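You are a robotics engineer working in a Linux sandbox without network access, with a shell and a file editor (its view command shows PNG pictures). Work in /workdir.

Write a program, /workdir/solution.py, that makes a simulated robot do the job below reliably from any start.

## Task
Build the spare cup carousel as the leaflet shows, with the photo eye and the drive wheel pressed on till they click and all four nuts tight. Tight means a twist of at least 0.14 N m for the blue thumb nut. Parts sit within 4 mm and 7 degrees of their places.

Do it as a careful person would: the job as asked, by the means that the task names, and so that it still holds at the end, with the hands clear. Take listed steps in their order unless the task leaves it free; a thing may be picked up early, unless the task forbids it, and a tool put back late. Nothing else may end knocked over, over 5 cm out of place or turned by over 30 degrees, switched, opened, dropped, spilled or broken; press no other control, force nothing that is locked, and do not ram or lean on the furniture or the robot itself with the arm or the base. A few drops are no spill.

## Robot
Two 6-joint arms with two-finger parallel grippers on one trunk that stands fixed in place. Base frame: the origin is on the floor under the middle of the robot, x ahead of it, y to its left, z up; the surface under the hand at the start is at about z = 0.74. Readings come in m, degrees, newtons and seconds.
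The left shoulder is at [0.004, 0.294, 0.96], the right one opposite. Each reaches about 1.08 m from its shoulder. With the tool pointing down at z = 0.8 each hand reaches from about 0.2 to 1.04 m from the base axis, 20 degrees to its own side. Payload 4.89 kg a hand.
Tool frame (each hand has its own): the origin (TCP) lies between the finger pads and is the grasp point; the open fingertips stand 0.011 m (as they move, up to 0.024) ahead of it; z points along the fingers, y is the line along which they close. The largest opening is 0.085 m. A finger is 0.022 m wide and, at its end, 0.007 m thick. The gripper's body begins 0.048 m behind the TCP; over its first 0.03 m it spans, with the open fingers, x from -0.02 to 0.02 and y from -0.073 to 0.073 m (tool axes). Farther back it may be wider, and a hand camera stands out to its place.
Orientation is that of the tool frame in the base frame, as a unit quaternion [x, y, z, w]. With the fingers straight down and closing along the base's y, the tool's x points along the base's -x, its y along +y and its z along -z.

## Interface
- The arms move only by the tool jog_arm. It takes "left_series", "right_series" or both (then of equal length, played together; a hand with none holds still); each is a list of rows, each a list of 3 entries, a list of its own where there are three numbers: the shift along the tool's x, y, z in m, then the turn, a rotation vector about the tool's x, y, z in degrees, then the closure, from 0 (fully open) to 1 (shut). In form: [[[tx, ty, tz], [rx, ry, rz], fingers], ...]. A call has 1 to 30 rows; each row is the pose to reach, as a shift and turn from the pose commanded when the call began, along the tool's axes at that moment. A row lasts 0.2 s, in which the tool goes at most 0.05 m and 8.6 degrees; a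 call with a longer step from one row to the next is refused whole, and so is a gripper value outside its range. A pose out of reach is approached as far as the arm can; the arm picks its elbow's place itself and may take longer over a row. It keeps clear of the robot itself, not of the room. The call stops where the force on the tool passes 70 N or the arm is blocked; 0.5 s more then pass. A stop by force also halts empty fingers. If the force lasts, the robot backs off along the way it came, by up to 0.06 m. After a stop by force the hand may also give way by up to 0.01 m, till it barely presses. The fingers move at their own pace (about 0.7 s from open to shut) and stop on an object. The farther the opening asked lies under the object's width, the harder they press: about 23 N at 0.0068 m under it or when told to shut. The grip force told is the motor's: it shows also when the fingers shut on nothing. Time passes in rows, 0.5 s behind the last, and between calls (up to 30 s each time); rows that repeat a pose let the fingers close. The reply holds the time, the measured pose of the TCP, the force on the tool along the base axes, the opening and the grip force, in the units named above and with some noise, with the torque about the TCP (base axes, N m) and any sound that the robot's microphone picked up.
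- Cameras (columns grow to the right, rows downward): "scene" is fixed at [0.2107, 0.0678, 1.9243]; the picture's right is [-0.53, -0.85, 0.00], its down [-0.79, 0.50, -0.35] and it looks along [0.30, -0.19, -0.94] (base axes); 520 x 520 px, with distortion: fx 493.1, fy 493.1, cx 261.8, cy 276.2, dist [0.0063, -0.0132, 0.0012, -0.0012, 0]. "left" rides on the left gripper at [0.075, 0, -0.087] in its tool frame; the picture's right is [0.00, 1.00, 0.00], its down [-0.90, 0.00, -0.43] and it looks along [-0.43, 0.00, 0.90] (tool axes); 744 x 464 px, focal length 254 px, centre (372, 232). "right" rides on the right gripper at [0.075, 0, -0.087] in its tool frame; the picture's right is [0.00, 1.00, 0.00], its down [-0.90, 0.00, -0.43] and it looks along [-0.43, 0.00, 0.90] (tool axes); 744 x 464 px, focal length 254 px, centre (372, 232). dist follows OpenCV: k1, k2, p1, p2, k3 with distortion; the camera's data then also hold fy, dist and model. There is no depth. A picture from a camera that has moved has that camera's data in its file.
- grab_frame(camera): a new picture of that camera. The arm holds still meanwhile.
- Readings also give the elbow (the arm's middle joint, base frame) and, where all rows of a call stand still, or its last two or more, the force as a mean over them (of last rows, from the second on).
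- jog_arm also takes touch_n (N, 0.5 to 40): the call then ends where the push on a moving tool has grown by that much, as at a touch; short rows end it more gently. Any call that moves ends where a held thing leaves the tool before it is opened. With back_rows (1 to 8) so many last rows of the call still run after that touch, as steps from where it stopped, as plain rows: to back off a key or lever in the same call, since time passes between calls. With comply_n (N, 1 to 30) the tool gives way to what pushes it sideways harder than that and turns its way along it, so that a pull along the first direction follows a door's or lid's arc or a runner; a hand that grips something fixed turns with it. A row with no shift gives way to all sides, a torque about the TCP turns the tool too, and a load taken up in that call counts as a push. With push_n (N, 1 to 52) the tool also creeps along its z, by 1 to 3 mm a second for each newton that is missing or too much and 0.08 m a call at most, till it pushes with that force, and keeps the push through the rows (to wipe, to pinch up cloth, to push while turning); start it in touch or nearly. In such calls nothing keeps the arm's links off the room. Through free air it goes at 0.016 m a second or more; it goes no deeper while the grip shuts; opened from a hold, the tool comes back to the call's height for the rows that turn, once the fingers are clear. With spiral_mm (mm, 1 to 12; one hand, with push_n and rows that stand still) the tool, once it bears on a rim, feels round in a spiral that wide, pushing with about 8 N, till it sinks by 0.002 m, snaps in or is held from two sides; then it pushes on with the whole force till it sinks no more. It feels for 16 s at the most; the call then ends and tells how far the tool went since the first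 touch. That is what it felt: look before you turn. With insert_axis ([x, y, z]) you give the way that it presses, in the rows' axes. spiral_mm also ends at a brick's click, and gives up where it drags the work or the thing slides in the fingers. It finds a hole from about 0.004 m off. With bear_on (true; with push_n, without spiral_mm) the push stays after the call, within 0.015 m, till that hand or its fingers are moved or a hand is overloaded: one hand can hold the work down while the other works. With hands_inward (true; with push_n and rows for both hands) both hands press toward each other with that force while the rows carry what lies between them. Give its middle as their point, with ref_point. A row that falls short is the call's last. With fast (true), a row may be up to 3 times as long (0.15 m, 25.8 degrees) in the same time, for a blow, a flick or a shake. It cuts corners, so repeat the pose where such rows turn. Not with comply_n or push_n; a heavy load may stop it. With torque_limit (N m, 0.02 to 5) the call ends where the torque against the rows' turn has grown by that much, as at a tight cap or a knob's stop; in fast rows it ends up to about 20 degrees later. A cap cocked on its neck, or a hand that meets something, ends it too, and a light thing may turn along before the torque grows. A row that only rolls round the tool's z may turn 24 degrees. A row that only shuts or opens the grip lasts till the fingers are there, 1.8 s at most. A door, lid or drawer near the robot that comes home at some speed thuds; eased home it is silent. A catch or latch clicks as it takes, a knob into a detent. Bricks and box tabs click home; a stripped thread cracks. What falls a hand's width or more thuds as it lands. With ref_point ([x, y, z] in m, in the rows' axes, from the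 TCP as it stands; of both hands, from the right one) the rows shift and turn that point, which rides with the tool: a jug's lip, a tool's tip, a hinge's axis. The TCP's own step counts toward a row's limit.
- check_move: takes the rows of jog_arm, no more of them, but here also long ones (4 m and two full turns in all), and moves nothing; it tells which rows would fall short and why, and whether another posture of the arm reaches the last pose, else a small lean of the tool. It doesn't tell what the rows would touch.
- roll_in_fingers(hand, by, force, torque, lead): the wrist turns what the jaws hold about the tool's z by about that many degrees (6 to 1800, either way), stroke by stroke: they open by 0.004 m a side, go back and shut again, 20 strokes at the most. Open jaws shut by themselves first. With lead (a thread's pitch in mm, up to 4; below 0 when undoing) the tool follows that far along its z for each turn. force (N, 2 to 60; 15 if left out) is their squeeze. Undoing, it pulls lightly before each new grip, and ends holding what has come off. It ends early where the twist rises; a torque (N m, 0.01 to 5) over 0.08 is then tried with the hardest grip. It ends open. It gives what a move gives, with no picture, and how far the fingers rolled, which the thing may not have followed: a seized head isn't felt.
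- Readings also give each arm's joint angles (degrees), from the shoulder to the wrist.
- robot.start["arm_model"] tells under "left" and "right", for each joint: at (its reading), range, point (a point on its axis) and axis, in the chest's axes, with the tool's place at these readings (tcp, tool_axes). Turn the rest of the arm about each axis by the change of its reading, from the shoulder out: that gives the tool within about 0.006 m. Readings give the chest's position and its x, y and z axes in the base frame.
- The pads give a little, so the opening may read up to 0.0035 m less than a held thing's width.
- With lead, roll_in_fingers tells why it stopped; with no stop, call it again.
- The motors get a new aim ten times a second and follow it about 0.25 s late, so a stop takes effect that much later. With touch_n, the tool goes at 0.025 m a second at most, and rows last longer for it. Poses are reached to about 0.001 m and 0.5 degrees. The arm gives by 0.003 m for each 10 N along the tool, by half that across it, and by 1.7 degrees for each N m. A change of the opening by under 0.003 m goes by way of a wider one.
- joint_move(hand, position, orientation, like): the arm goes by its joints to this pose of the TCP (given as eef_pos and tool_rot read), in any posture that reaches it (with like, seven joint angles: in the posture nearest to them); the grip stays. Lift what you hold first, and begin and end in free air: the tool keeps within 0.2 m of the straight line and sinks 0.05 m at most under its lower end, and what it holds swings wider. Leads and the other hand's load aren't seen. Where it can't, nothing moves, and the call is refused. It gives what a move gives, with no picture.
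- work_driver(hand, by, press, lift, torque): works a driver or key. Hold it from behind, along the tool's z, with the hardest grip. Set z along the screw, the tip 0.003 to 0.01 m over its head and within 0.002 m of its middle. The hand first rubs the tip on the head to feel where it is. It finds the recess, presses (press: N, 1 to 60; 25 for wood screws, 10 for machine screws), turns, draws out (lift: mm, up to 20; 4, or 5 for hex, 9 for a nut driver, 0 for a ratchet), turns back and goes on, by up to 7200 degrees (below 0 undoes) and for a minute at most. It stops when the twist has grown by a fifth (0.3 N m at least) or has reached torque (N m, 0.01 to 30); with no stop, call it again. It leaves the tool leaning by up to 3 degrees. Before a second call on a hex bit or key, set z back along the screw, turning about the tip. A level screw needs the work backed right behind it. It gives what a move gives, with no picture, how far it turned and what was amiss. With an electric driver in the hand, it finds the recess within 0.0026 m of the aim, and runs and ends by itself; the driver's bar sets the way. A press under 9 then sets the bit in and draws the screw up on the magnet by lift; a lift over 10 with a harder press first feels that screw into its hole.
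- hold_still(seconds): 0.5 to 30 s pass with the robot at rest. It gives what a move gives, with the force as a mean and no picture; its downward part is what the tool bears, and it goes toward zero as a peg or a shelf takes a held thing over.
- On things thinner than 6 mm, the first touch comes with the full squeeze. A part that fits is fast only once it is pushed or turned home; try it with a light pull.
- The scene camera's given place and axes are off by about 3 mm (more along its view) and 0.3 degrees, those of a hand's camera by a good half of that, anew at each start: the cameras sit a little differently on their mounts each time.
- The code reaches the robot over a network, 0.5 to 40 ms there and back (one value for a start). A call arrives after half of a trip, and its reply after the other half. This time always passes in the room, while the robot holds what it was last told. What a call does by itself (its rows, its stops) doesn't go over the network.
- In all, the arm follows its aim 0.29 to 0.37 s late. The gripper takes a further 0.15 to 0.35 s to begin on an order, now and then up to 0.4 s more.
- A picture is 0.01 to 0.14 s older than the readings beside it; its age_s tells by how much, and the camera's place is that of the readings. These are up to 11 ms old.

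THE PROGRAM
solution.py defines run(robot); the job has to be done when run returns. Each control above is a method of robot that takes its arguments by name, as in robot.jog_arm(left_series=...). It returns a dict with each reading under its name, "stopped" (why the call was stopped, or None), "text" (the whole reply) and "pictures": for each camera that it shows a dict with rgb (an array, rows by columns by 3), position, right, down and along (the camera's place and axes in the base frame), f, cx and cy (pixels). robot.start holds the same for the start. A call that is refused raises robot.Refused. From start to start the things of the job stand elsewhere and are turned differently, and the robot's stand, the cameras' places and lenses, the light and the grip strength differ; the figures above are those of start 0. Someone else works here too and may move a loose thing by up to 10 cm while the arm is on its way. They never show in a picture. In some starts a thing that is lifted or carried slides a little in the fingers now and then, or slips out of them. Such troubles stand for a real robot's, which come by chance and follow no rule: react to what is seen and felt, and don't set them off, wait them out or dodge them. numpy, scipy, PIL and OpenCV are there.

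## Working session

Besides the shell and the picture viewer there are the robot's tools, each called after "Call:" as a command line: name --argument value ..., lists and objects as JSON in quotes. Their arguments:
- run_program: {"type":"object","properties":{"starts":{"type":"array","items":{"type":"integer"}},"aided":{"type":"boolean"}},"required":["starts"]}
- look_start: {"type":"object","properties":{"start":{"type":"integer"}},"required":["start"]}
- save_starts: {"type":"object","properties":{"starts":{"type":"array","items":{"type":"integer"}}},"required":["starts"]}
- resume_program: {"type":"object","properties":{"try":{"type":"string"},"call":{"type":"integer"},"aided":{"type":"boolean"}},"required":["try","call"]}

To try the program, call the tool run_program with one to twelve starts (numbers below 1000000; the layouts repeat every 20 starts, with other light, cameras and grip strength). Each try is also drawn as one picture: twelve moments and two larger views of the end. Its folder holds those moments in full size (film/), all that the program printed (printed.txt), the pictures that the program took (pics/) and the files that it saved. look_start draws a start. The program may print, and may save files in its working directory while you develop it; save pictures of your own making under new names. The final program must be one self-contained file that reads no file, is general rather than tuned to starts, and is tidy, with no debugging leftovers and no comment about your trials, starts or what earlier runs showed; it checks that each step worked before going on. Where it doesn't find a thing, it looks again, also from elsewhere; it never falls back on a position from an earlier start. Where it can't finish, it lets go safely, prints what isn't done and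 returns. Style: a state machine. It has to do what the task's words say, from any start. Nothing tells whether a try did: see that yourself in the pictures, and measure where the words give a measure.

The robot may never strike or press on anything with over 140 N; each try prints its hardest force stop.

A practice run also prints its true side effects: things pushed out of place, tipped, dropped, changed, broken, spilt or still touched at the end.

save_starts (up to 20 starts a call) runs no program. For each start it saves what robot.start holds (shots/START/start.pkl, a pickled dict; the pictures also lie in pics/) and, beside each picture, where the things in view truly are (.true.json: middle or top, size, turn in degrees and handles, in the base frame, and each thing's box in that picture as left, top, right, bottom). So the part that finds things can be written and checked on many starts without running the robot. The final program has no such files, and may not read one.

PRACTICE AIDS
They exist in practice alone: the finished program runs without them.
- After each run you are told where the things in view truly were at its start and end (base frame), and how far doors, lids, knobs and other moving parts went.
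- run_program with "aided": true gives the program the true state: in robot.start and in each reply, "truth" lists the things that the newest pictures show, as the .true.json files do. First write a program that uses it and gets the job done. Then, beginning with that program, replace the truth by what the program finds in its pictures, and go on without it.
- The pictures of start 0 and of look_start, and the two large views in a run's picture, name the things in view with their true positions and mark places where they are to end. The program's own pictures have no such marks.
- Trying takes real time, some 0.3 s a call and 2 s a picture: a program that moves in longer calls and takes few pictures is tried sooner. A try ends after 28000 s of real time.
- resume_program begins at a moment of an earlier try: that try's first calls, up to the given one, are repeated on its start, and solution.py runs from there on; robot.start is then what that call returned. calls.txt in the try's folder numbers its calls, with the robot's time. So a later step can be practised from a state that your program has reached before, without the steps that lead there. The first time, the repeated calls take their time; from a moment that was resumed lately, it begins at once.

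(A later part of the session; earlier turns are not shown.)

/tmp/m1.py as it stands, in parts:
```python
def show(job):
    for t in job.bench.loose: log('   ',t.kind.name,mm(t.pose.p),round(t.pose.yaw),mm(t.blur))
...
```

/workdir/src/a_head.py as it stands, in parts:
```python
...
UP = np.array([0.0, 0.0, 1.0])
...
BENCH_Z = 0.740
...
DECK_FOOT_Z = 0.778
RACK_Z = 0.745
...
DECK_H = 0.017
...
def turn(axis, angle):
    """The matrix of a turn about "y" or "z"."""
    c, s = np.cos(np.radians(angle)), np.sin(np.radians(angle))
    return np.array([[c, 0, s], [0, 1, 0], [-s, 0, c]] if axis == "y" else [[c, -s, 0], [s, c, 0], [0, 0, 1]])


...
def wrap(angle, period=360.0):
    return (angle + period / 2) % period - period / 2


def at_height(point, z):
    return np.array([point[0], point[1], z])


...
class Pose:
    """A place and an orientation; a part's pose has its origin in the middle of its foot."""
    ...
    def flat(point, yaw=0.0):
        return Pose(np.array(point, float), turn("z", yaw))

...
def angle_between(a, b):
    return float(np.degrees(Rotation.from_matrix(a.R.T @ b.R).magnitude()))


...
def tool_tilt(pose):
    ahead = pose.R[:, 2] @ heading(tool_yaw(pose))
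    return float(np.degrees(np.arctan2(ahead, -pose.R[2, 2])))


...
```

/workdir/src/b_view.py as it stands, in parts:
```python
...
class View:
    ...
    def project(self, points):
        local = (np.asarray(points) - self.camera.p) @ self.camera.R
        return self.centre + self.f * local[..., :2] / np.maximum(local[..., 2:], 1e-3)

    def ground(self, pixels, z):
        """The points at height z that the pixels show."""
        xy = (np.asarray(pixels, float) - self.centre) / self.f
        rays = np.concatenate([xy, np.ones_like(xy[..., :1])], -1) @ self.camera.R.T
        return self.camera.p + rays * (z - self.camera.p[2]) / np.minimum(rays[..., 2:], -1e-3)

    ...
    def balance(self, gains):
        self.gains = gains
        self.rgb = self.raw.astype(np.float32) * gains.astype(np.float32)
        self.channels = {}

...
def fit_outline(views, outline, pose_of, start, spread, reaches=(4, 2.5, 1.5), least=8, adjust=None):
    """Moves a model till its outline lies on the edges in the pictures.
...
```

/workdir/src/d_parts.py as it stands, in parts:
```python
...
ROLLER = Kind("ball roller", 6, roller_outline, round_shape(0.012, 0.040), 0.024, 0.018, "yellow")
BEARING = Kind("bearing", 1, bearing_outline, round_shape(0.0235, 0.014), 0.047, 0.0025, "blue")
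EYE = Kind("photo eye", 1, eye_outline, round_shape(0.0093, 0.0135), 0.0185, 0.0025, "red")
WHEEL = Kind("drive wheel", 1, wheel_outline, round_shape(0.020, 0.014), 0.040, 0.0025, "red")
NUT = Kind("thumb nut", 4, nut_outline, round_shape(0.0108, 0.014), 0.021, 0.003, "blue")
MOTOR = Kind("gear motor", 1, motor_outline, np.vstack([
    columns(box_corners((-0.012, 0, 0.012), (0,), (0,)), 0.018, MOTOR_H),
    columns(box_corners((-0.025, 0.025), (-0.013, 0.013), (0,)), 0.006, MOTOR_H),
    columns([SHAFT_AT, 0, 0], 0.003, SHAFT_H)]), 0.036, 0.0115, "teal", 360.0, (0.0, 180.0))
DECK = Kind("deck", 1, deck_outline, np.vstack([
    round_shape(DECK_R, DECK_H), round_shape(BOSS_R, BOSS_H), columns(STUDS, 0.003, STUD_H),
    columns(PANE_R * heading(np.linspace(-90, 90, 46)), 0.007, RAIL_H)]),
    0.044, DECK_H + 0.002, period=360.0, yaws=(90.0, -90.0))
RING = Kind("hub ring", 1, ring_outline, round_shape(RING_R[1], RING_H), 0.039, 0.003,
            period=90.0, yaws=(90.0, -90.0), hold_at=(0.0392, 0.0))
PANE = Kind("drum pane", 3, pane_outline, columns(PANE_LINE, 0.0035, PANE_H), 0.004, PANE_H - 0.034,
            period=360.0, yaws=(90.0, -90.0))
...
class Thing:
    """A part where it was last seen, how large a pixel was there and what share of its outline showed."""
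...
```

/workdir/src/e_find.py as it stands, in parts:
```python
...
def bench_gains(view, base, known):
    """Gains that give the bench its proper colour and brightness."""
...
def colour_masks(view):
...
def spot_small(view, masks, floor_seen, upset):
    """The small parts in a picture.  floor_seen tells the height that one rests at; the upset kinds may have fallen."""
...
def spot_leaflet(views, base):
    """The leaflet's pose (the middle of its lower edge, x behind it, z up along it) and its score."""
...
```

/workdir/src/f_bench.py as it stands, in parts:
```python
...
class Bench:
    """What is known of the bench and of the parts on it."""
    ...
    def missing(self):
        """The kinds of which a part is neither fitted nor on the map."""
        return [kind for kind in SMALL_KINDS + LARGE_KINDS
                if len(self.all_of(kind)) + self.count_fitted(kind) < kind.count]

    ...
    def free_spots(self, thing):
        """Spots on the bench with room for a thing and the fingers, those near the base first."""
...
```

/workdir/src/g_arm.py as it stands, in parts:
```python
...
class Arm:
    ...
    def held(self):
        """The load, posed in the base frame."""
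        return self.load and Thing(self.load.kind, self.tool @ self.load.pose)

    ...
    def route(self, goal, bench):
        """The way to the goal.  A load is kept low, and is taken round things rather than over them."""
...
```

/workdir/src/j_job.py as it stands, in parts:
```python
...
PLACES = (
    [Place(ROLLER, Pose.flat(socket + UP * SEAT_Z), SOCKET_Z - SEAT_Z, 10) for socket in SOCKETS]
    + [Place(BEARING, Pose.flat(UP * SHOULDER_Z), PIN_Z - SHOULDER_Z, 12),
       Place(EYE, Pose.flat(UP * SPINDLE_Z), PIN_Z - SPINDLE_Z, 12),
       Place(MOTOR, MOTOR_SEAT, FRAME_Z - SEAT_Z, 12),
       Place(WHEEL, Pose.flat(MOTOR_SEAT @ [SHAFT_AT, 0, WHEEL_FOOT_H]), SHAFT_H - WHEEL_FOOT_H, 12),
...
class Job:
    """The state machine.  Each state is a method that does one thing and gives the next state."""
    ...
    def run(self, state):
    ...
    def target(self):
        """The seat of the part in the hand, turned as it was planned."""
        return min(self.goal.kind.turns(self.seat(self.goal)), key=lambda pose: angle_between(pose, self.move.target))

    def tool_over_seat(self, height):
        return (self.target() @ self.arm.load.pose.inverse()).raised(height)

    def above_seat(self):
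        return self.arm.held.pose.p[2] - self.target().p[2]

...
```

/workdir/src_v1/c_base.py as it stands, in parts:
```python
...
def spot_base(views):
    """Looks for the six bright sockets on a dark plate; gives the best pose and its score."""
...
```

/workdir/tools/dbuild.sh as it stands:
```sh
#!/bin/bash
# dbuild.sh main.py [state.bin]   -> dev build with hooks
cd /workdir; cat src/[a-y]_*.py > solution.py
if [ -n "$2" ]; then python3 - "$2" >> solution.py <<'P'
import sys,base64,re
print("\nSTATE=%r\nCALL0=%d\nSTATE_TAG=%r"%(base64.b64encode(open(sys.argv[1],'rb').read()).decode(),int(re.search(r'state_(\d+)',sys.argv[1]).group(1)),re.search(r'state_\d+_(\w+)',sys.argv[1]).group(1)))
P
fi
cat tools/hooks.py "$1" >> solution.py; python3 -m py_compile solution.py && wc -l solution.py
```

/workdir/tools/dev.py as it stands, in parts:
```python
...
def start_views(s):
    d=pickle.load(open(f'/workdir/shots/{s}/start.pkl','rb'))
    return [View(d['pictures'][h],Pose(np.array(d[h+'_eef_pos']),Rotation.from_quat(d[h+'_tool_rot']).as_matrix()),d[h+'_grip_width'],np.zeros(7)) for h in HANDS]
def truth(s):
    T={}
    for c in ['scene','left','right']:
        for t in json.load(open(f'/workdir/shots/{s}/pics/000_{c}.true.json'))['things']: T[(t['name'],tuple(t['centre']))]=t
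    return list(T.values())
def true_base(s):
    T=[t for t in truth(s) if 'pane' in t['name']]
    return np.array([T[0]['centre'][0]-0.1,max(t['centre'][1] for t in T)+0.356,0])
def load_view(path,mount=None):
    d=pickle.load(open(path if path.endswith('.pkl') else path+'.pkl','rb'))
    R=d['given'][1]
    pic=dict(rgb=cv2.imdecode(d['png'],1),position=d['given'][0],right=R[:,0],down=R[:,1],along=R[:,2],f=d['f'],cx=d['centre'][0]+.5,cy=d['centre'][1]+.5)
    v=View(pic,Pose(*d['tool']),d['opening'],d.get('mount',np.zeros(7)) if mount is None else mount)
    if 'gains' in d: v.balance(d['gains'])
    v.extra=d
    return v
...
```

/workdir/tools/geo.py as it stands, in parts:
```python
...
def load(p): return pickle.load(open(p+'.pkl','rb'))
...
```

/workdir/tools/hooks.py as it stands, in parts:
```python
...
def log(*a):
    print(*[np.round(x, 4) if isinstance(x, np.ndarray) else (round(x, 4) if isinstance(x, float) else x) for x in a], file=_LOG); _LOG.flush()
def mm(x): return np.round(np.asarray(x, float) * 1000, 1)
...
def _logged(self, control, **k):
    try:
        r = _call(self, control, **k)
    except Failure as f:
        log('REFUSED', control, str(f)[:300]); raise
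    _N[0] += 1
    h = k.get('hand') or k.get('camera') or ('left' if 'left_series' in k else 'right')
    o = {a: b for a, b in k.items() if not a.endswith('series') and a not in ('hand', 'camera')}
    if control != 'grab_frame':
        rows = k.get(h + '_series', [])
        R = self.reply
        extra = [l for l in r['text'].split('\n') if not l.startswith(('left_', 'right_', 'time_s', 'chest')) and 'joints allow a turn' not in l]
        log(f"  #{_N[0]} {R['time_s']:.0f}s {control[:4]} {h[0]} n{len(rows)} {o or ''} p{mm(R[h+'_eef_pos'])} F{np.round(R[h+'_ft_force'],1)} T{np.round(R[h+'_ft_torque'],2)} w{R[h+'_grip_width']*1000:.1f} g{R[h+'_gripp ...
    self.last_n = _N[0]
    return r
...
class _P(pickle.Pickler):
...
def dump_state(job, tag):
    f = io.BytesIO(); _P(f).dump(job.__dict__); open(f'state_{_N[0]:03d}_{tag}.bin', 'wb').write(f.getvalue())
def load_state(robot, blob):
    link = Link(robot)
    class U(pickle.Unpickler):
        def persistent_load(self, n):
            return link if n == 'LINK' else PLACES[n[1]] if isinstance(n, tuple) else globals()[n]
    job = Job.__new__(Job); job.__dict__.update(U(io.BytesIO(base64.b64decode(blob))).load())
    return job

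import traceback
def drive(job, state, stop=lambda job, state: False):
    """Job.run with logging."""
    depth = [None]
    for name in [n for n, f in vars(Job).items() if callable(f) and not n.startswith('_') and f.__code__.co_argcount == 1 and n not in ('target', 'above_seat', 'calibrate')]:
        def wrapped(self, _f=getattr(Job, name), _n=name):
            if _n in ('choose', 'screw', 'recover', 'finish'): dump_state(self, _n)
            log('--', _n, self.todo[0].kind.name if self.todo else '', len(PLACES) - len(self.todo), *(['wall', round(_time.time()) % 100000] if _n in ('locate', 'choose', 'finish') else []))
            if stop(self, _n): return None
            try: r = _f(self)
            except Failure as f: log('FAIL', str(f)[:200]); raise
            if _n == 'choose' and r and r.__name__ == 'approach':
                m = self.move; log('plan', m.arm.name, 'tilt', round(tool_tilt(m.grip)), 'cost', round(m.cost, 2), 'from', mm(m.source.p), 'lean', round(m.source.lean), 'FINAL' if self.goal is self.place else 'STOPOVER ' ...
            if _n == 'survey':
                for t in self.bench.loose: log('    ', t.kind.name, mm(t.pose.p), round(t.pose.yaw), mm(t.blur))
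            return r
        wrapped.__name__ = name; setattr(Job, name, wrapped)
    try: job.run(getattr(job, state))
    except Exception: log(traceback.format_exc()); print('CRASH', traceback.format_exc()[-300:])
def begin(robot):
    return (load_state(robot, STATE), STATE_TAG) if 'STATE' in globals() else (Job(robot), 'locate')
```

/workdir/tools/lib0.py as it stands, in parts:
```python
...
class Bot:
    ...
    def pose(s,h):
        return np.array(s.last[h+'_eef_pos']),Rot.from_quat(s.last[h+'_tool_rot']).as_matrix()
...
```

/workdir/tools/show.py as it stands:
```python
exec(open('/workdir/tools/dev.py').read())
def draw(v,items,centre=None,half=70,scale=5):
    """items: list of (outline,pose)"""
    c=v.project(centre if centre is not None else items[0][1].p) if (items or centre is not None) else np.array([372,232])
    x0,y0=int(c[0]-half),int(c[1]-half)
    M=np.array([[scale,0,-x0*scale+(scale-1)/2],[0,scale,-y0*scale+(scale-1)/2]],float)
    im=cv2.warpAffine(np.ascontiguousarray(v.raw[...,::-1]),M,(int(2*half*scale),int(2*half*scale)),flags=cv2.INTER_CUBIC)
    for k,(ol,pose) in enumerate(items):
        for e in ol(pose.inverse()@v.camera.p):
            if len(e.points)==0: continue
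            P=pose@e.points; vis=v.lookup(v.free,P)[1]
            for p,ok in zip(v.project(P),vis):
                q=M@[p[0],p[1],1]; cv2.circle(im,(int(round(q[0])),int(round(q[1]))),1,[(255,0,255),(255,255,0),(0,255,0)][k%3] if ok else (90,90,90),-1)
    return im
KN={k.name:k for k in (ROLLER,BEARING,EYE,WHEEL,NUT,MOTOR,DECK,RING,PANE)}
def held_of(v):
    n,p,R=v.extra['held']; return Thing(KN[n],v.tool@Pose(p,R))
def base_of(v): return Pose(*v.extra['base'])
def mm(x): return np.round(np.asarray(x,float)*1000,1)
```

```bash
       for angle in (60.0, 0.0, -60.0)])

THREAD_PITCH = 1.0          # mm
THREAD_TURNS = 6.0
NUT_TORQUE = 0.22           # N m; tight is 0.14

# Where a part is lowered, one try after the other, as offsets from its measured seat.
PECKS = np.vstack([np.zeros((2, 3)), 0.001 * heading(np.arange(4) * 90.0), 0.002 * heading(45 + np.arange(4) * 90.0)])

# Where the hands look for the base from, and then over the bench, as offsets from the spindle.
STEPS_BACK = ((0.45, 0.20, 1.15), (0.65, 0.25, 1.15), (0.55, 0.45, 1.10))
SURVEY = {"right": ((0.0, -0.40), (0.17, -0.42)), "left": ((0.0, 0.33),)}
SEARCH = box_corners((-0.10, 0.08, 0.26), (-0.50, -0.32, -0.14, 0.14, 0.32, 0.50), (0.0,))

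# What one place may take before the job is given up.
MOST_MISHAPS = 8
MOST_STEPS = 300


class Job:
    """The state machine.  Each state is a method that does one thing and gives the next state."""

    def __init__(self, robot):
        self.link = Link(robot)
        self.arms = [Arm(self.link, name) for name in HANDS]
        self.arm = self.arms[0]
        self.views = [arm.view_of(robot.start) for arm in self.arms]
        self.bench = None
        self.todo = list(PLACES)
        self.thing = None
        self.move = None
        self.goal = None
        self.lookouts = []
        self.tries = 0
        self.mishaps = 0
        self.steps = 0

    def run(self, state):
        while state:
            self.steps += 1
            try:
                state = state() if self.steps < MOST_STEPS else self.give_up()
            except Failure as failure:
                print(f"Mishap: {failure}")
                self.mishaps += 1
                state = self.recover if self.mishaps <= MOST_MISHAPS and self.bench else self.give_up

    # ------------------------------------------------------------ helpers

    @property
    def place(self):
        return self.todo[0]

    def seat(self, place):
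        """The pose in which a part ends at the place, as the working arm measures it."""
        return (self.bench.deck.pose if place.on_deck else self.arm.base) @ place.pose

    def target(self):
        """The seat of the part in the hand, turned as it was planned."""
        return min(self.goal.kind.turns(self.seat(self.goal)), key=lambda pose: angle_between(pose, self.move.target))

    def tool_over_seat(self, height):
        return (self.target() @ self.arm.load.pose.inverse()).raised(height)

    def above_seat(self):
        return self.arm.held.pose.p[2] - self.target().p[2]

    def use(self, arm):
        """Gives the bench to one arm; the other one gets out of its way."""
        for other in self.arms:
            if other is not arm and np.linalg.norm(other.tool.p - other.park.p) > 0.02:
                other.travel(other.park, self.bench)
        self.arm = arm

    def look(self, large=()):
        """Takes a picture with the working hand; gives it and the loose parts seen in it."""
        arm, view = self.arm, self.arm.take_picture()
        view.balance(bench_gains(view, self.bench.base, arm.gains))
        arm.gains = view.gains
        return view, self.bench.note(view, arm.held, large)

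    def look_down_at(self, point, large, yaw=0.0):
        arm = self.arm
        arm.set_opening(FULL_OPENING)
        arm.travel(arm.vantage(tool_pose(point, bearing_of(point - arm.linkage.root) + yaw, -10.0), self.bench), self.bench)
        return self.look(large)

    def track_deck(self, view):
        """Measures the fitted deck in a picture, leaving out what the panes and the held part cover."""
        covers = [thing for thing in self.bench.fitted if thing.kind is PANE] + [self.arm.held]
        free = view.free
        view.free = free & ~view.hull_mask(*(view.project(thing.corners(0.001)) for thing in covers if thing))
        found = self.bench.track_deck(view)
        view.free = free
        return found

    def search_round(self, point):
        """Lines up the spots to look from, beginning over the point."""
        spots = sorted(self.bench.base @ SEARCH, key=lambda spot: apart(spot, point))
        self.lookouts = [at_height(spot, 0.93) for spot in [point] + spots]

    def plan(self, thing, goal):
        arms = sorted(self.arms, key=lambda arm: arm is not self.arm)
        if thing.lean and goal.entry:
            return None
        target = self.seat(goal).raised(1.3 * goal.short)
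        return plan_move(self.bench, arms, thing, target, TILTS[:1] if goal.on_deck and goal.kind is NUT else TILTS)

    def stopovers(self, thing):
        """Places to set a thing down at, each with the place that it is to go on to."""
        kind, local = thing.kind, self.arm.base.inverse()
        if kind is PANE:
            return [(stop, self.place) for stop in self.todo[:0:-1]]
        pairs, spots = [], self.bench.free_spots(thing)
        for lean in {0: (0.0,), 90: (0.0, 90.0), 180: (90.0,)}[thing.lean]:
            for spot in spots[:10] + spots[10:100:6]:
                onward = Place(kind, local @ Pose(spot)) if lean else self.place
                pairs += [(Place(kind, local @ kind.resting(spot, yaw, lean)), onward)
                          for yaw in np.arange(0.0, 360.0 if lean else kind.period or 1.0, 90.0)]
        return pairs

    # ------------------------------------------------------------ getting to know the bench

    def locate(self):
        """Finds the base and the leaflet."""
        base, share = spot_base(self.views)[0], 0.0
        if base:
            base, share = fit_flat(self.views, base_outline, base, True, least=15)
        if share < 0.3:
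            return self.step_back
        for arm, view in zip(cycle(self.arms), self.views):
            arm.gains = bench_gains(view, base, bench_gains(view, base, None))
            view.balance(arm.gains)
        leaflet, score = spot_leaflet(self.views, base)
        if score < 0.15:
            return self.step_back
        self.bench = Bench(base, leaflet)
        for view in self.views:
            self.bench.note(view)
        return self.survey

    def step_back(self):
        """Takes pictures from elsewhere, high over the bench."""
        taken = len(self.views) // len(self.arms) - 1
        if taken == len(STEPS_BACK):
            raise Failure("the base or the leaflet is not to be seen")
        for arm in self.arms:
            arm.move(tool_pose(np.array(STEPS_BACK[taken]) * [1, np.sign(arm.park.p[1]), 1]))
            self.views.append(arm.take_picture())
        return self.locate

    def survey(self):
        """Each hand looks over its side of the bench, and then at the base to true its camera."""
        bench = self.bench
        for arm in self.arms[::-1]:
            self.use(arm)
            for offset in SURVEY[arm.name]:
                self.look_down_at(bench.base @ [*offset, 1.0], LARGE_KINDS)
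            self.calibrate()
        bench.base = self.arm.base
        self.search_round(bench.base @ [0.22, -0.45, 0.0])
        return self.choose

    def calibrate(self):
        arm, base, views = self.arm, self.bench.base, []
        outward = Pose.flat(base.p, bearing_of(base.p - arm.linkage.root))
        for yaw, offset in ((-100.0, (-0.03, 0.045, 0.90)), (0.0, (0.02, 0.0, 0.95)), (100.0, (-0.03, -0.045, 0.90))):
            arm.travel(arm.within_reach(outward @ tool_pose(offset, yaw)), self.bench)
            views.append(arm.take_picture())
        mount, measured, share = fit_mount(views, base)
        if share < 0.7:
            raise Failure(f"the {arm.name} camera doesn't show the base clearly")
        arm.mount, arm.base = mount, measured
        for view in views:
            view.balance(bench_gains(view, base, arm.gains))
            self.bench.note(view)

    def search(self):
        """Looks over the bench from the next spot."""
        spot = self.lookouts.pop(0)
        self.use(min(self.arms, key=lambda arm: apart(arm.linkage.root, spot) - 0.2 * (arm is self.arm)))
        large = [kind for kind in self.bench.missing() if kind in LARGE_KINDS]
        self.look_down_at(spot + UP * 0.07 * (PANE in large), large, (0.0, 90.0, -90.0)[self.mishaps // 2 % 3])
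        return self.choose

    # ------------------------------------------------------------ fetching a part

    def choose(self):
        """Picks the next part and the way to take it."""
        bench = self.bench
        if bench.deck and abs(wrap(bench.deck.pose.yaw - bench.base.yaw)) > 3.0:
            return self.turn_deck
        if not self.todo:
            return self.finish
        if bench.missing() and self.lookouts:
            return self.search
        bench.note_rack()
        things, seat = bench.all_of(self.place.kind), self.seat(self.place)
        if not things:
            raise Failure(f"no {self.place.kind.name} is to be seen")
        self.lookouts = []
        options = [(move, thing) for thing in things for move in [self.plan(thing, self.place)] if move]
        if options and not any(thing.lean for thing in things):
            self.move, self.thing = min(options, key=lambda one: one[0].cost + 8 * apart(one[1].pose.p, seat.p))
            self.goal = self.place
            return self.approach
        for self.thing in sorted(things, key=lambda thing: (-thing.lean, apart(thing.pose.p, seat.p))):
            for self.goal, onward in self.stopovers(self.thing):
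                self.move = self.plan(self.thing, self.goal)
                if self.move and self.plan(Thing(self.goal.kind, self.seat(self.goal)), onward):
                    return self.approach
        raise Failure(f"no hand can get at the {self.place.kind.name}")

    def approach(self):
        """Goes over the part and looks at it; plans anew if it isn't where it was thought to be."""
        thing, kind, arm = self.thing, self.thing.kind, self.move.arm
        self.use(arm)
        arm.set_opening(open_width(kind))
        hover = (self.move.source @ self.move.grip).raised(kind.hover)
        if tool_tilt(hover) > 30:
            hover = arm.vantage(tool_pose(thing.middle + UP * 0.07, tool_yaw(hover)), self.bench)
        arm.travel(hover, self.bench)
        expected, thing.blur = thing.middle, 1.0
        view, seen = self.look()
        if not kind.colour:
            sighting = refit(view, thing)
            if sighting:
                thing.pose, thing.blur, thing.share = sighting.pose, sighting.blur, sighting.share
            seen = [thing] if sighting else self.bench.note(view, large=(kind,))
        if thing not in seen:
            self.bench.loose = [other for other in self.bench.loose if other is not thing]
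            self.search_round(expected)
            return self.choose
        planned, self.move = self.move, self.plan(thing, self.goal)
        if not self.move:
            return self.choose
        turned = angle_between(planned.source @ planned.grip, self.move.source @ self.move.grip)
        return self.grasp if self.move.arm is arm and apart(thing.middle, expected) < 0.012 and turned < 35 else self.approach

    def grasp(self):
        arm, thing, kind = self.arm, self.thing, self.thing.kind
        goal = self.move.source @ self.move.grip
        over = goal.raised(kind.height - kind.gap + 0.005 if thing.lean == 0 else kind.hover)
        if angle_between(arm.tool, goal) > 10:
            arm.travel(goal.raised(kind.hover), self.bench)
        arm.move(over, 0.01)
        arm.settle(over, 0.002)
        if arm.move(goal, 0.005, touch_n=5) and arm.tool.p[2] > goal.p[2] + 0.002:
            raise Failure(f"the fingers met something at the {kind.name}")
        arm.settle(goal, 0.0015)
        pose = arm.tool.inverse() @ self.move.source
        pose.p[1] = self.move.grip.inverse().p[1]
        arm.set_opening(0.0)
        if not arm.grips(kind):
            raise Failure(f"the fingers didn't close on the {kind.name}")
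        self.bench.loose.remove(thing)
        arm.load, self.tries = Thing(kind, pose), 0
        return self.carry

    # ------------------------------------------------------------ putting it in

    def carry(self):
        self.arm.travel(self.tool_over_seat(self.goal.entry + (0.024 if self.goal.kind is NUT else 0.008)), self.bench)
        return self.aim if self.goal.entry else self.set_down

    def set_down(self):
        self.arm.move(self.tool_over_seat(-0.004), 0.003, touch_n=3)
        return self.release

    def aim(self):
        """Measures the held part, and the deck if it goes there, in one picture."""
        arm, kind = self.arm, self.goal.kind
        view, _ = self.look()
        pose, share = fit_held(view, arm.load)
        if share > 0.35:
            arm.load.pose = pose
        if self.goal.on_deck and not self.track_deck(view) and self.tries:
            raise Failure("the deck doesn't show")
        return self.catch if kind is NUT else self.insert

    def lower(self):
        """Lowers the part toward its seat till it touches."""
        arm, goal = self.arm, self.goal
        shift = PECKS[self.tries] if goal.on_deck else np.zeros(3)
        arm.settle(self.tool_over_seat(goal.entry + 0.003).shifted(shift), 0.0008)
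        self.link.clicked = False
        arm.move(self.tool_over_seat(goal.short - 0.003).shifted(shift), 0.001 if goal.kind is NUT else 0.003, touch_n=4)

    def try_again(self):
        """Lifts the part off the rim that it stopped on."""
        goal = self.goal
        self.tries += 1
        if self.tries >= (len(PECKS) if goal.on_deck else 3):
            raise Failure(f"the {goal.kind.name} doesn't go in")
        self.arm.move(self.tool_over_seat(goal.entry + (0.024 if goal.kind is NUT else 0.008)), 0.005)
        return self.aim

    def insert(self):
        arm, goal = self.arm, self.goal
        self.lower()
        if self.above_seat() > goal.short + 0.002:
            arm.push_down(goal.push, None if goal.on_deck else 3 + 2 * self.tries)
        if self.above_seat() > (goal.short + goal.entry) / 2:
            return self.try_again
        if goal.kind in (EYE, WHEEL) and not self.link.clicked:
            arm.push_down(goal.push)
        return self.release

    def catch(self):
        """Starts the nut on its thread, and pulls lightly to feel whether it has caught."""
        arm = self.arm
        self.lower()
        nut, swing = arm.held.pose, min(120.0, arm.linkage.solve(arm.tool)[1] + ROLL_LIMIT - 5)
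        arm.play([Pose(nut.p, turn("z", -angle) @ nut.R) @ arm.load.pose.inverse()
                  for angle in np.linspace(0, swing, 18)], push_n=self.goal.push)
        arm.move(arm.tool.raised(0.0035), 0.0005, touch_n=self.goal.push + 3)
        caught = arm.force[2] < -2.0
        if not caught:
            arm.move(self.tool_over_seat(self.goal.entry + 0.024), 0.01)
            return self.try_again
        arm.move(Pose(arm.tool.p + UP * 0.0003 * arm.force[2], arm.tool.R))
        return self.screw

    def screw(self):
        """Runs the nut down and tightens it."""
        arm, rolled = self.arm, 0.0
        arm.load = None
        while rolled < 360 * (THREAD_TURNS + 2):
            reply = self.link.call("roll_in_fingers", hand=arm.name, by=720, force=15, torque=NUT_TORQUE, lead=THREAD_PITCH)
            rolled += reply["fingers rolled"]
            if reply["stopped"]:
                break
        arm.closure = 1 - arm.opening / FULL_OPENING
        if "twist" not in (reply["stopped"] or "") or rolled < 360 * (THREAD_TURNS - 2):
            raise Failure("the nut didn't come tight on its stud")
        return self.release

    def release(self):
        arm, kind = self.arm, self.goal.kind
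        arm.load, self.tries = None, 0
        self.thing = Thing(kind, self.target(), 1.0)
        (self.bench.fitted if self.goal is self.place else self.bench.loose).append(self.thing)
        arm.set_opening(open_width(kind))
        arm.move(arm.tool.raised(kind.hover), 0.01)
        return self.check if self.goal is self.place else self.choose

    def check(self):
        """Looks whether the part sits in its place."""
        thing, kind = self.thing, self.thing.kind
        view, _ = self.look()
        if self.bench.deck:
            self.track_deck(view)
        expected = self.arm.base @ self.place.pose if kind is DECK else thing.pose
        pose, share = fit_flat([view], kind.outline, thing.pose, kind.period > 0, least=5)
        sits = share > 0.35 and apart(pose.p, expected.p) < 0.003 and (kind is DECK or angle_between(pose, expected) < 5)
        if kind is NUT or (sits and (self.link.clicked or self.tries or kind not in (EYE, WHEEL))):
            self.todo.pop(0)
            self.mishaps = self.steps = 0
            return self.choose
        if self.tries < 2:
            return self.press
        self.bench.fitted.remove(thing)
        self.bench.upset.add(kind)
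        raise Failure(f"the {kind.name} doesn't sit in its place")

    def press(self):
        """Presses on the part with the shut fingertips."""
        arm, kind, start = self.arm, self.thing.kind, self.arm.tool
        self.tries += 1
        top = {MOTOR: (0.005, 0, MOTOR_H), DECK: (-0.07, 0, DECK_H), RING: (*RING.hold_at, RING_H)}
        point = self.thing.pose @ top.get(kind, (0, 0, kind.height))
        tool = tool_pose(point + UP * tip_reach(0.0), tool_yaw(start) + (0.0 if kind.period else 30.0))
        arm.travel(tool.raised(self.place.entry + 0.005), self.bench)
        arm.set_opening(0.0)
        if arm.move(tool.raised(-0.003), 0.003, touch_n=4):
            arm.push_down(25 if kind in (EYE, WHEEL) else 8)
        arm.move(tool.raised(self.place.entry + 0.005), 0.01)
        arm.set_opening(open_width(kind))
        arm.travel(start, self.bench)
        return self.check

    def turn_deck(self):
        """Drags the deck back to its proper turn with the shut fingertips."""
        arm, deck = self.arm, self.bench.deck.pose

        def touch(yaw):
            return Pose.flat(deck.p, yaw) @ tool_pose([-0.09, 0.0, DECK_H + tip_reach(0.0)])

        arm.set_opening(0.0)
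        arm.travel(touch(deck.yaw).raised(0.01), self.bench)
        arm.move(touch(deck.yaw).raised(-0.004), 0.002, touch_n=4)
        arm.push_down(6)
        sunk = arm.tool.p[2] - touch(0.0).p[2]
        yaws = np.linspace(deck.yaw, arm.base.yaw, int(abs(deck.yaw - arm.base.yaw)) + 5)
        arm.play([touch(yaw).raised(sunk) for yaw in yaws], push_n=6)
        arm.move(arm.tool.raised(0.06), 0.01)
        arm.set_opening(FULL_OPENING)
        self.bench.turn_deck(Pose.flat(deck.p, arm.base.yaw))
        if not self.track_deck(self.look()[0]):
            raise Failure("the deck doesn't show")
        return self.choose

    # ------------------------------------------------------------ mishaps and the end

    def recover(self):
        """Puts back a part that is still held; else frees the hand and looks round."""
        arm = self.arm
        if not all(one.base for one in self.arms):
            return self.survey
        if arm.load and arm.grips(arm.load.kind):
            return self.put_back
        kind, arm.load = self.place.kind if self.todo else PANE, None
        self.bench.upset.add(kind)
        if arm.opening > 0.002:
            arm.set_opening(max(arm.opening, open_width(kind)))
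        arm.move(arm.tool.raised(0.04), 0.01)
        if self.thing in self.bench.loose:
            self.bench.loose.remove(self.thing)
        self.search_round(arm.tool.p)
        return self.choose

    def put_back(self):
        """Takes the held part back to where it came from, to be gripped anew."""
        self.goal = Place(self.goal.kind, self.arm.base.inverse() @ self.move.source)
        self.move = self.move._replace(target=self.move.source)
        return self.carry

    def finish(self):
        for arm in self.arms:
            arm.travel(arm.park, self.bench)
        print("The carousel is built.")

    def give_up(self):
        """Sets down what is held, takes the hand away and tells what is left to do."""
        arm = self.arm
        with suppress(Failure):
            if arm.load:
                arm.move(arm.tool.raised(BENCH_Z - arm.held.pose.p[2]), 0.004, touch_n=3)
        arm.load = None
        with suppress(Failure):
            arm.set_opening(min(arm.opening + 0.015, FULL_OPENING))
            arm.move(arm.within_reach(arm.tool.raised(0.08)), 0.01)
        print("Not done:", ", ".join(place.kind.name for place in self.todo) or "the deck's last turn")
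EOF
python3 - <<'EOF'
def sub(path, old, new, count=1):
    s=open(path).read(); assert old in s, (path, old[:60]); open(path,'w').write(s.replace(old,new,count))
def between(path, start, end, new):
    s=open(path).read(); i=s.index(start); j=s.index(end,i) if end else len(s); open(path,'w').write(s[:i]+new+s[j:])
import os; os.chdir('/workdir')
sub('src/a_head.py','from dataclasses import dataclass, field\nfrom functools import lru_cache, partial\n','from contextlib import suppress\nfrom dataclasses import dataclass, field\nfrom functools import lru_cache, partial\nfrom itertools import cycle\n')
between('src/f_bench.py','    def track_deck(','    def free_spots','''    def note_rack(self):
        """Puts the rack on the map, by the panes that stand in it."""
        panes = [pane for pane in self.all_of(PANE) if pane.pose.p[2] < RACK_WALL_Z]
        if len(panes) * len(PANE_LINE) > len(self.rack):
            self.rack = np.vstack([moved(columns(PANE_LINE, 0.02, RACK_WALL_Z - RACK_Z), pane.pose) for pane in panes])

    def turn_deck(self, pose):
        """Gives the fitted deck this pose, and moves what it carries along with it."""
        deck = self.deck
        change = pose @ deck.pose.inverse()
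        for thing in self.loose + self.fitted:
            if thing.pose.p[2] > deck.pose.p[2] + DECK_H / 2 and thing.kind is not EYE:
                thing.pose = change @ thing.pose
        deck.pose = pose

''')
sub('src/j_job.py','''        found = self.bench.track_deck(view)
        view.free = free
        return found
''','''        sighting = fit_deck(view, self.bench.deck.pose, 15.0, self.bench.count_fitted(NUT))
        view.free = free
        if sighting:
            self.bench.turn_deck(sighting.pose)
        return sighting is not None
''')
EOF
tools/build.sh
```

```text
1937 solution.py
```

```bash
cd /workdir && cat > tools/mock.py <<'EOF'
exec(open('/workdir/tools/show.py').read())
K={'roller':ROLLER,'bearing':BEARING,'eye':EYE,'wheel':WHEEL,'nut':NUT,'motor':MOTOR,'deck':DECK,'ring':RING,'pane':PANE}
class Fake:
    class Refused(Exception): pass
    def __init__(s,n):
        s.start=pickle.load(open(f'/workdir/shots/{n}/start.pkl','rb')); s.r=dict(s.start); s.rows=0; s.calls=0; s.job=None; s.worst=(1,'')
    def jog_arm(s,**k):
        h='left' if 'left_series' in k else 'right'; rows=k[h+'_series']; s.rows+=len(rows); s.calls+=1
        T=Pose(np.array(s.r[h+'_eef_pos']),Rotation.from_quat(s.r[h+'_tool_rot']).as_matrix()); prev=Pose(np.zeros(3))
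        assert 1<=len(rows)<=30
        for t,r,c in rows:
            P=Pose(np.array(t),Rotation.from_rotvec(r,degrees=True).as_matrix())
            assert np.linalg.norm(P.p-prev.p)<0.05 and angle_between(P,prev)<8.6,(P.p-prev.p,angle_between(P,prev)); prev=P
            assert 0<=c<=1
        T=T@P; s.r[h+'_eef_pos']=T.p; s.r[h+'_tool_rot']=Rotation.from_matrix(T.R).as_quat()
        s.r[h+'_grip_width']=0.085*(1-c) if c<1 else s.job.thing.kind.width
        s.r[h+'_ft_force']=[0,0,-3]
        return {**s.r,'stopped':None,'text':'heard: snap'}
    def roll_in_fingers(s,**k): s.r[k['hand']+'_grip_width']=0.032; return {**s.r,'stopped':'twist','text':'','fingers rolled':2160}
class MJ(Job):
    def look(s,large=()): return None,list(s.bench.loose)
    def aim(s): return s.catch if s.goal.kind is NUT else s.insert
    def check(s): s.todo.pop(0); s.mishaps=s.steps=0; return s.choose
    def recover(s): return None
    def grasp(s):
        m=s.move; s.out.append(f"{s.thing.kind.name.split()[-1][:2]}{m.arm.name[0].upper()}{tool_tilt(m.source@m.grip):.0f}".replace('-0','0').replace('R0','').replace('L0','L')+('' if s.goal is s.place else '*'))
        return Job.grasp(s)
    def carry(s):
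        t=time.time(); w=s.arm.route(s.tool_over_seat(s.goal.entry+0.008),s.bench); s.rt.append(time.time()-t)
        z=np.array([(p@s.arm.load.pose.p)[2]-BENCH_Z for p in w]); s.out[-1]+=f':{len(w)}/{z.mean()*1000:.0f}' if s.verbose else ''; s.z.append((s.goal.kind.name,len(w),z.mean(),z.max()))
        return Job.carry(s)
refit=lambda view,thing: thing
def make(n,verbose=False):
    r=Fake(n); j=MJ(r); r.job=j; j.out=[]; j.rt=[]; j.z=[]; j.verbose=verbose
    base=Pose.flat(true_base(n)); V=start_views(n)
    for v in V: v.balance(bench_gains(v,base,None))
    f=f'/tmp/leaf{n}.pkl'
    if not os.path.exists(f): L=spot_leaflet(V,base); pickle.dump((L[0].p,L[0].R,L[1]),open(f,'wb'))
    L=pickle.load(open(f,'rb')); j.bench=B=Bench(base,Pose(L[0],L[1])); j.leafscore=L[2]
    for a in j.arms: a.base=base
    for t in truth(n):
        k=K[t['name'].split()[-1]]; c=np.array(t['centre'])
        if k is PANE: B.loose.append(Thing(k,Pose.flat([c[0],c[1]-0.008,RACK_Z],-90)))
        else: B.loose.append(Thing(k,Pose.flat(at_height(c,BENCH_Z),(t['yaw']+90*(k is DECK))*(k.period>0))))
    rng=np.random.default_rng(n)
    for k in B.missing():
        while k in B.missing():
            t=Thing(k,Pose(base.p)); t.pose=Pose(B.free_spots(t)[rng.integers(20)]); B.loose.append(t); j.out.append('+'+k.name[-3:])
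    return r,j
EOF
cat > /tmp/t6.py <<'EOF'
exec(open('/workdir/tools/mock.py').read())
for n in map(int,sys.argv[1:]):
    r,j=make(n,len(sys.argv)<4); t0=time.time(); j.run(j.choose)
    z=np.array([x[1:] for x in j.z])
    print(n,' '.join(j.out),f'| rows {r.rows} calls {r.calls} {time.time()-t0:.0f}s route {max(j.rt):.1f}s leaf {j.leafscore:.2f} rollerz {z[:6,1].mean()*1000:.0f}',flush=True)
EOF
export OMP_NUM_THREADS=1; python3 /tmp/t6.py 0 1
```

```text
The carousel is built.
0 +nut +nut +nut ro:27/35 ro:38/39 ro:41/36 ro:35/35 ro:29/33 ro:51/39 be:27/46 ey:29/34 mo:32/54 wh:22/33 deL:33/64 ri:24/79 nu:20/71 nu:20/64 nu:21/56 nu:48/35 pa:45/67 pa:41/47 pa:33/48 | rows 1792 calls 217 46s route 1.8s leaf 0.89 rollerz 36
The carousel is built.
1 +nut +nut +nut ro:30/41 ro:35/38 ro:51/39 ro:47/37 ro:44/30 ro:38/29 be:24/47 ey:25/38 mo:35/34 wh:27/32 deL:35/65 riL:26/66 nuL:23/61 nuL:22/58 nuL:24/50 nuL:34/44 pa:45/67 pa:41/47 pa:33/48 | rows 1810 calls 219 52s route 2.1s leaf 1.30 rollerz 36
```

```bash
cd /workdir && export OMP_NUM_THREADS=1; (python3 /tmp/t6.py 2 4 5 13 14 18 19 3 6 7 8 9 10 11 12 15 16 17 > /tmp/t6.out 2>&1 &) ; cat > /tmp/v2.py <<'EOF'
exec(open('/workdir/tools/show.py').read())
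ims=[]
for path,px,kind,floor in [('011_start8/v047',(240,149),ROLLER,BENCH_Z),('012_start0/v285',(370,246),NUT,BENCH_Z),('012_start0/v282',(354,173),NUT,None),('012_start1/v277',(359,176),NUT,None),('012_start1/v257',(427,181),NUT,.795),('012_start1/v277',(544,192),NUT,.795),('012_start1/v302',(139,59),NUT,.795),('012_start1/v023',(372,242),ROLLER,BENCH_Z),('012_start1/v211',(372,242),NUT,BENCH_Z)]:
    v=load_view('/workdir/runs/'+path); base=base_of(v); v.balance(bench_gains(v,base,v.gains))
    B=Bench(base,Pose(base.p+[0.5,0,BENCH_Z],turn('y',30)))
    if floor!=BENCH_Z: B.fitted=[Thing(DECK,base@Pose(UP*DECK_FOOT_Z)),Thing(RING,base@Pose(UP*(DECK_FOOT_Z+DECK_H)))]
    t0=time.time(); F=spot_small(v,colour_masks(v),B.floor_seen,{ROLLER,NUT})
    print(path,px,f'{time.time()-t0:.1f}s',[(t.kind.name[-3:],v.project(t.middle).round().tolist(),t.lean,round(t.share,2)) for t in F if t.kind in (ROLLER,NUT)])
    near=[t for t in F if np.linalg.norm(v.project(t.middle)-px)<30]
    ims.append(draw(v,[(t.kind.outline,t.pose) for t in near],v.ground(np.array(px),0.75),half=40,scale=4))
cv2.imwrite('/workdir/view/a.png',np.vstack([np.hstack(ims[i:i+3]) for i in (0,3,6)]))
EOF
python3 /tmp/v2.py
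```

```text
011_start8/v047 (240, 149) 0.4s [('ler', [82.0, 245.0], 0.0, 1.0), ('ler', [143.0, 175.0], 0.0, 1.0), ('ler', [250.0, 158.0], 90.0, 0.78), ('ler', [322.0, 1.0], 90.0, 0.69), ('nut', [308.0, 114.0], 0.0, 0.66)]
012_start0/v285 (370, 246) 0.1s []
012_start0/v282 (354, 173) 0.2s [('nut', [368.0, 348.0], 0.0, 0.78), ('nut', [550.0, 288.0], 0.0, 0.72), ('nut', [354.0, 173.0], 0.0, 0.84)]
012_start1/v277 (359, 176) 0.2s [('nut', [359.0, 173.0], 0.0, 0.82), ('nut', [559.0, 43.0], 0.0, 0.63)]
012_start1/v257 (427, 181) 0.2s [('nut', [348.0, 316.0], 0.0, 0.88), ('nut', [428.0, 184.0], 90.0, 0.49), ('nut', [465.0, 47.0], 0.0, 0.75)]
012_start1/v277 (544, 192) 0.2s [('nut', [359.0, 173.0], 0.0, 0.82), ('nut', [559.0, 43.0], 0.0, 0.63)]
012_start1/v302 (139, 59) 0.3s [('nut', [225.0, 251.0], 0.0, 0.87), ('nut', [370.0, 241.0], 0.0, 0.81), ('nut', [373.0, 130.0], 0.0, 0.72)]
012_start1/v023 (372, 242) 0.2s [('ler', [373.0, 239.0], 0.0, 0.95), ('nut', [326.0, 341.0], 0.0, 0.83)]
012_start1/v211 (372, 242) 0.1s [('nut', [385.0, 379.0], 90.0, 0.45), ('nut', [369.0, 239.0], 0.0, 0.68)]
```

View /workdir/view/a.png

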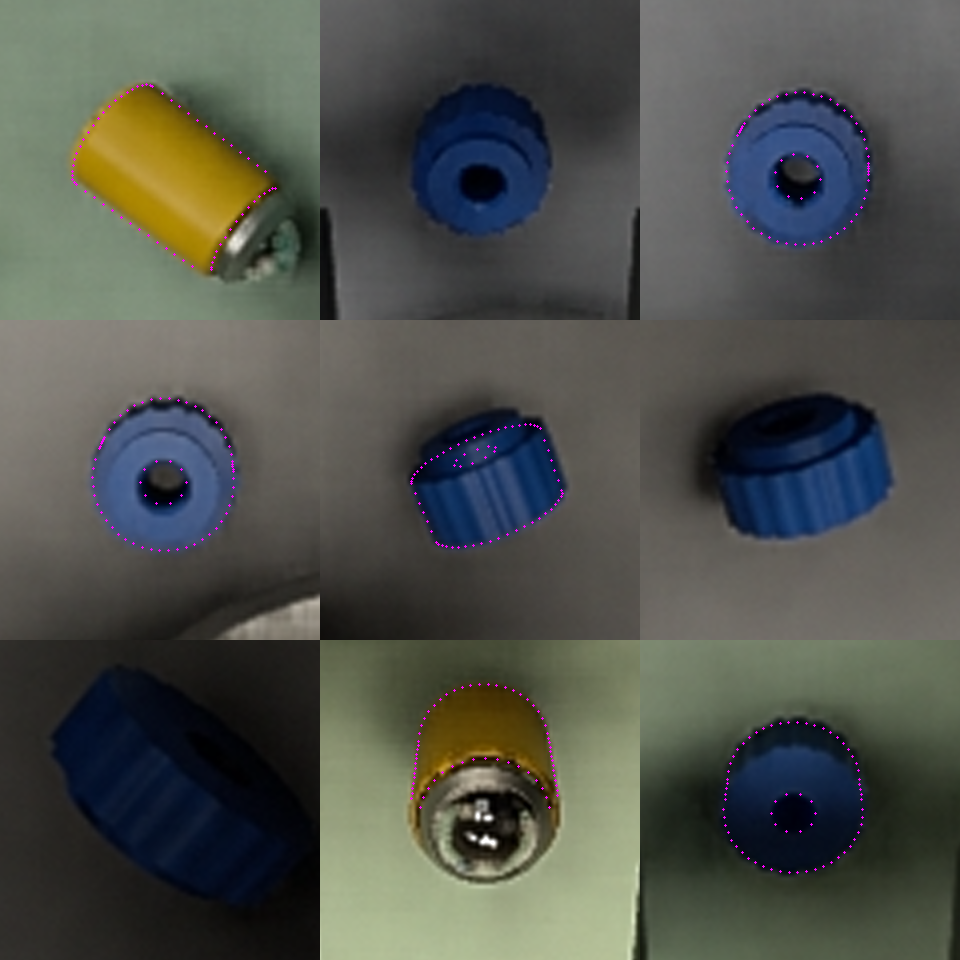

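```bash
cd /workdir && cat /tmp/t6.out; python3 - <<'EOF'
s=open('/workdir/tools/hooks.py').read()
i=s.index('import traceback')
s=s[:i]+'''import traceback
def rv(R): return Rotation.from_matrix(R).as_rotvec(degrees=True).round(1)
_fh = fit_held
def fit_held(view, load):
    pose, share = _fh(view, load); extra = []
    if load.kind.colour:
        def ih(x): return Pose(x[:3], Rotation.from_rotvec(x[3:], degrees=True).as_matrix()) @ load.pose
        f = fit_outline([view], load.kind.outline, lambda x: view.tool @ ih(x), np.zeros(6), [0.004, 0.002, 0.004, 0.5, 3.0, 1.0 if load.kind.period else 0.02], reaches=(6, 3, 1.5), least=5)
        extra = ['free', mm(ih(f.values).p - load.pose.p), f.values[3:].round(1), round(f.share, 2)]
    log('held', mm(pose.p - load.pose.p), rv(pose.R @ load.pose.R.T), round(share, 2), *extra); return pose, share
fit_held.__name__ = 'fit_held'
_fd = fit_deck
def fit_deck(view, guess, sweep, nuts=0):
    t = _fd(view, guess, sweep, nuts); log('deck', *((mm(t.pose.p - guess.p), 'yaw', round(t.pose.yaw, 1), round(t.share, 2)) if t else ('NONE',))); return t
_fm = fit_mount
def fit_mount(views, base):
    r = _fm(views, base); log('cal', mm(r[0]), mm(r[1].p), round(r[1].yaw, 2), round(r[2], 2)); return r
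_ff = fit_flat
import sys as _sys
def fit_flat(views, outline, guess, *a, **k):
    r = _ff(views, outline, guess, *a, **k)
    if _sys._getframe(1).f_code.co_name in ('check', 'locate'): log('seen', mm(r[0].p - guess.p), round(wrap(r[0].yaw - guess.yaw), 1), round(r[1], 2))
    return r
_lower = Job.lower
def _lower2(self):
    _lower(self); log('touch', mm(self.arm.held.pose.p - self.target().p), rv(self.arm.held.pose.R @ self.target().R.T))
Job.lower = _lower2
def drive(job, state, stop=lambda job, state: False):
    """Job.run with logging."""
    for name in [n for n, f in vars(Job).items() if callable(f) and not n.startswith('_') and f.__code__.co_argcount == 1 and n not in ('target', 'above_seat', 'calibrate', 'lower')]:
        def wrapped(self, _f=getattr(Job, name), _n=name):
            if _n in ('choose', 'recover', 'finish') or (_n == 'aim' and not self.tries and self.goal.on_deck): dump_state(self, _n)
            log('--', _n, self.todo[0].kind.name if self.todo else '', len(PLACES) - len(self.todo), *(['wall', round(_time.time()) % 100000] if _n in ('locate', 'choose', 'finish') else []))
            if stop(self, _n): return None
            if _n in ('release', 'try_again') and self.arm.load: log('above', mm(self.above_seat()))
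            try: r = _f(self)
            except Failure as f: log('FAIL', str(f)[:200]); raise
            if _n == 'choose' and r and r.__name__ == 'approach':
                m = self.move; log('plan', m.arm.name, 'tilt', round(tool_tilt(m.source @ m.grip)), 'cost', round(m.cost, 2), 'from', mm(m.source.p), 'lean', round(m.source.lean), 'FINAL' if self.goal is self.place else 'STOPOVER ' + str(mm(m.target.p)))
            if _n == 'survey':
                for t in self.bench.loose: log('    ', t.kind.name, mm(t.pose.p), round(t.pose.yaw), mm(t.blur), round(t.share, 2))
            if _n in ('survey', 'search'): log('missing', [k.name for k in self.bench.missing()], [(t.kind.name, mm(t.pose.p), t.lean) for t in self.bench.loose if t.lean])
            return r
        wrapped.__name__ = name; setattr(Job, name, wrapped)
    try: job.run(getattr(job, state))
    except Exception: log(traceback.format_exc()); print('CRASH', traceback.format_exc()[-300:])
def begin(robot):
    return (load_state(robot, STATE), STATE_TAG) if 'STATE' in globals() else (Job(robot), 'locate')
'''
s=s.replace("_P(f).dump(job.__dict__)","_P(f).dump({**job.__dict__, 'views': []})")
open('/workdir/tools/hooks.py','w').write(s)
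EOF
cat > /tmp/m.py <<'EOF'
def run(robot):
    job,state=begin(robot); drive(job,state)
EOF
cat > /tmp/t7.py <<'EOF'
exec(open('/workdir/tools/show.py').read())
for s in range(20):
    V=start_views(s); b,sc=spot_base(V); b,sh=fit_flat(V,base_outline,b,True,least=15); print(s,round(sc,2),round(sh,2),end=' | ')
EOF
python3 /tmp/t7.py; cat /tmp/t6.out
```

```text
0 1.0 0.62 | 1 1.0 0.71 | 2 1.0 0.8 | 3 1.0 0.63 | 4 1.0 0.64 | 5 1.0 0.98 | 6 1.0 0.82 | 7 1.0 0.65 | 8 1.0 0.61 | 9 1.0 0.88 | 10 1.0 0.62 | 11 1.0 0.72 | 12 1.0 0.54 | 13 1.0 0.51 | 14 1.0 0.99 | 15 1.0 0.64 | 16 1.0 0.94 | 17 1.0 0.89 | 18 1.0 0.51 | 19 1.0 0.56 | 
```

```bash
cd /workdir && ps aux | grep t6.py | head -3; cat /tmp/t6.out; sed -i 's/base, share = spot_base(self.views)\[0\], 0.0/base, score = spot_base(self.views)/; s/        if base:\n//' src/j_job.py && python3 - <<'EOF'
def sub(path, old, new, count=1):
    s=open(path).read(); assert old in s, (path, old[:60]); open(path,'w').write(s.replace(old,new,count))
sub('/workdir/src/j_job.py','''        if base:
            base, share = fit_flat(self.views, base_outline, base, True, least=15)
        if share < 0.3:
            return self.step_back
''','''        if score < 0.7:
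            return self.step_back
        base, _ = fit_flat(self.views, base_outline, base, True, least=15)
''')
sub('/workdir/src/j_job.py','if score < 0.15:','if score < 0.3:')
EOF
tools/dbuild.sh /tmp/m.py
```

```text
agent     3946  0.0  0.0   4320  2652 ?        S    22:00   0:00 grep t6.py
The carousel is built.
2 +nut +nut +nut roL roL roL roL roL ro be ey mo wh deL riL nuL nuL nuL nu pa* paL pa* paL pa | rows 2013 calls 244 49s route 1.5s leaf 0.79 rollerz 38
2034 solution.py
```

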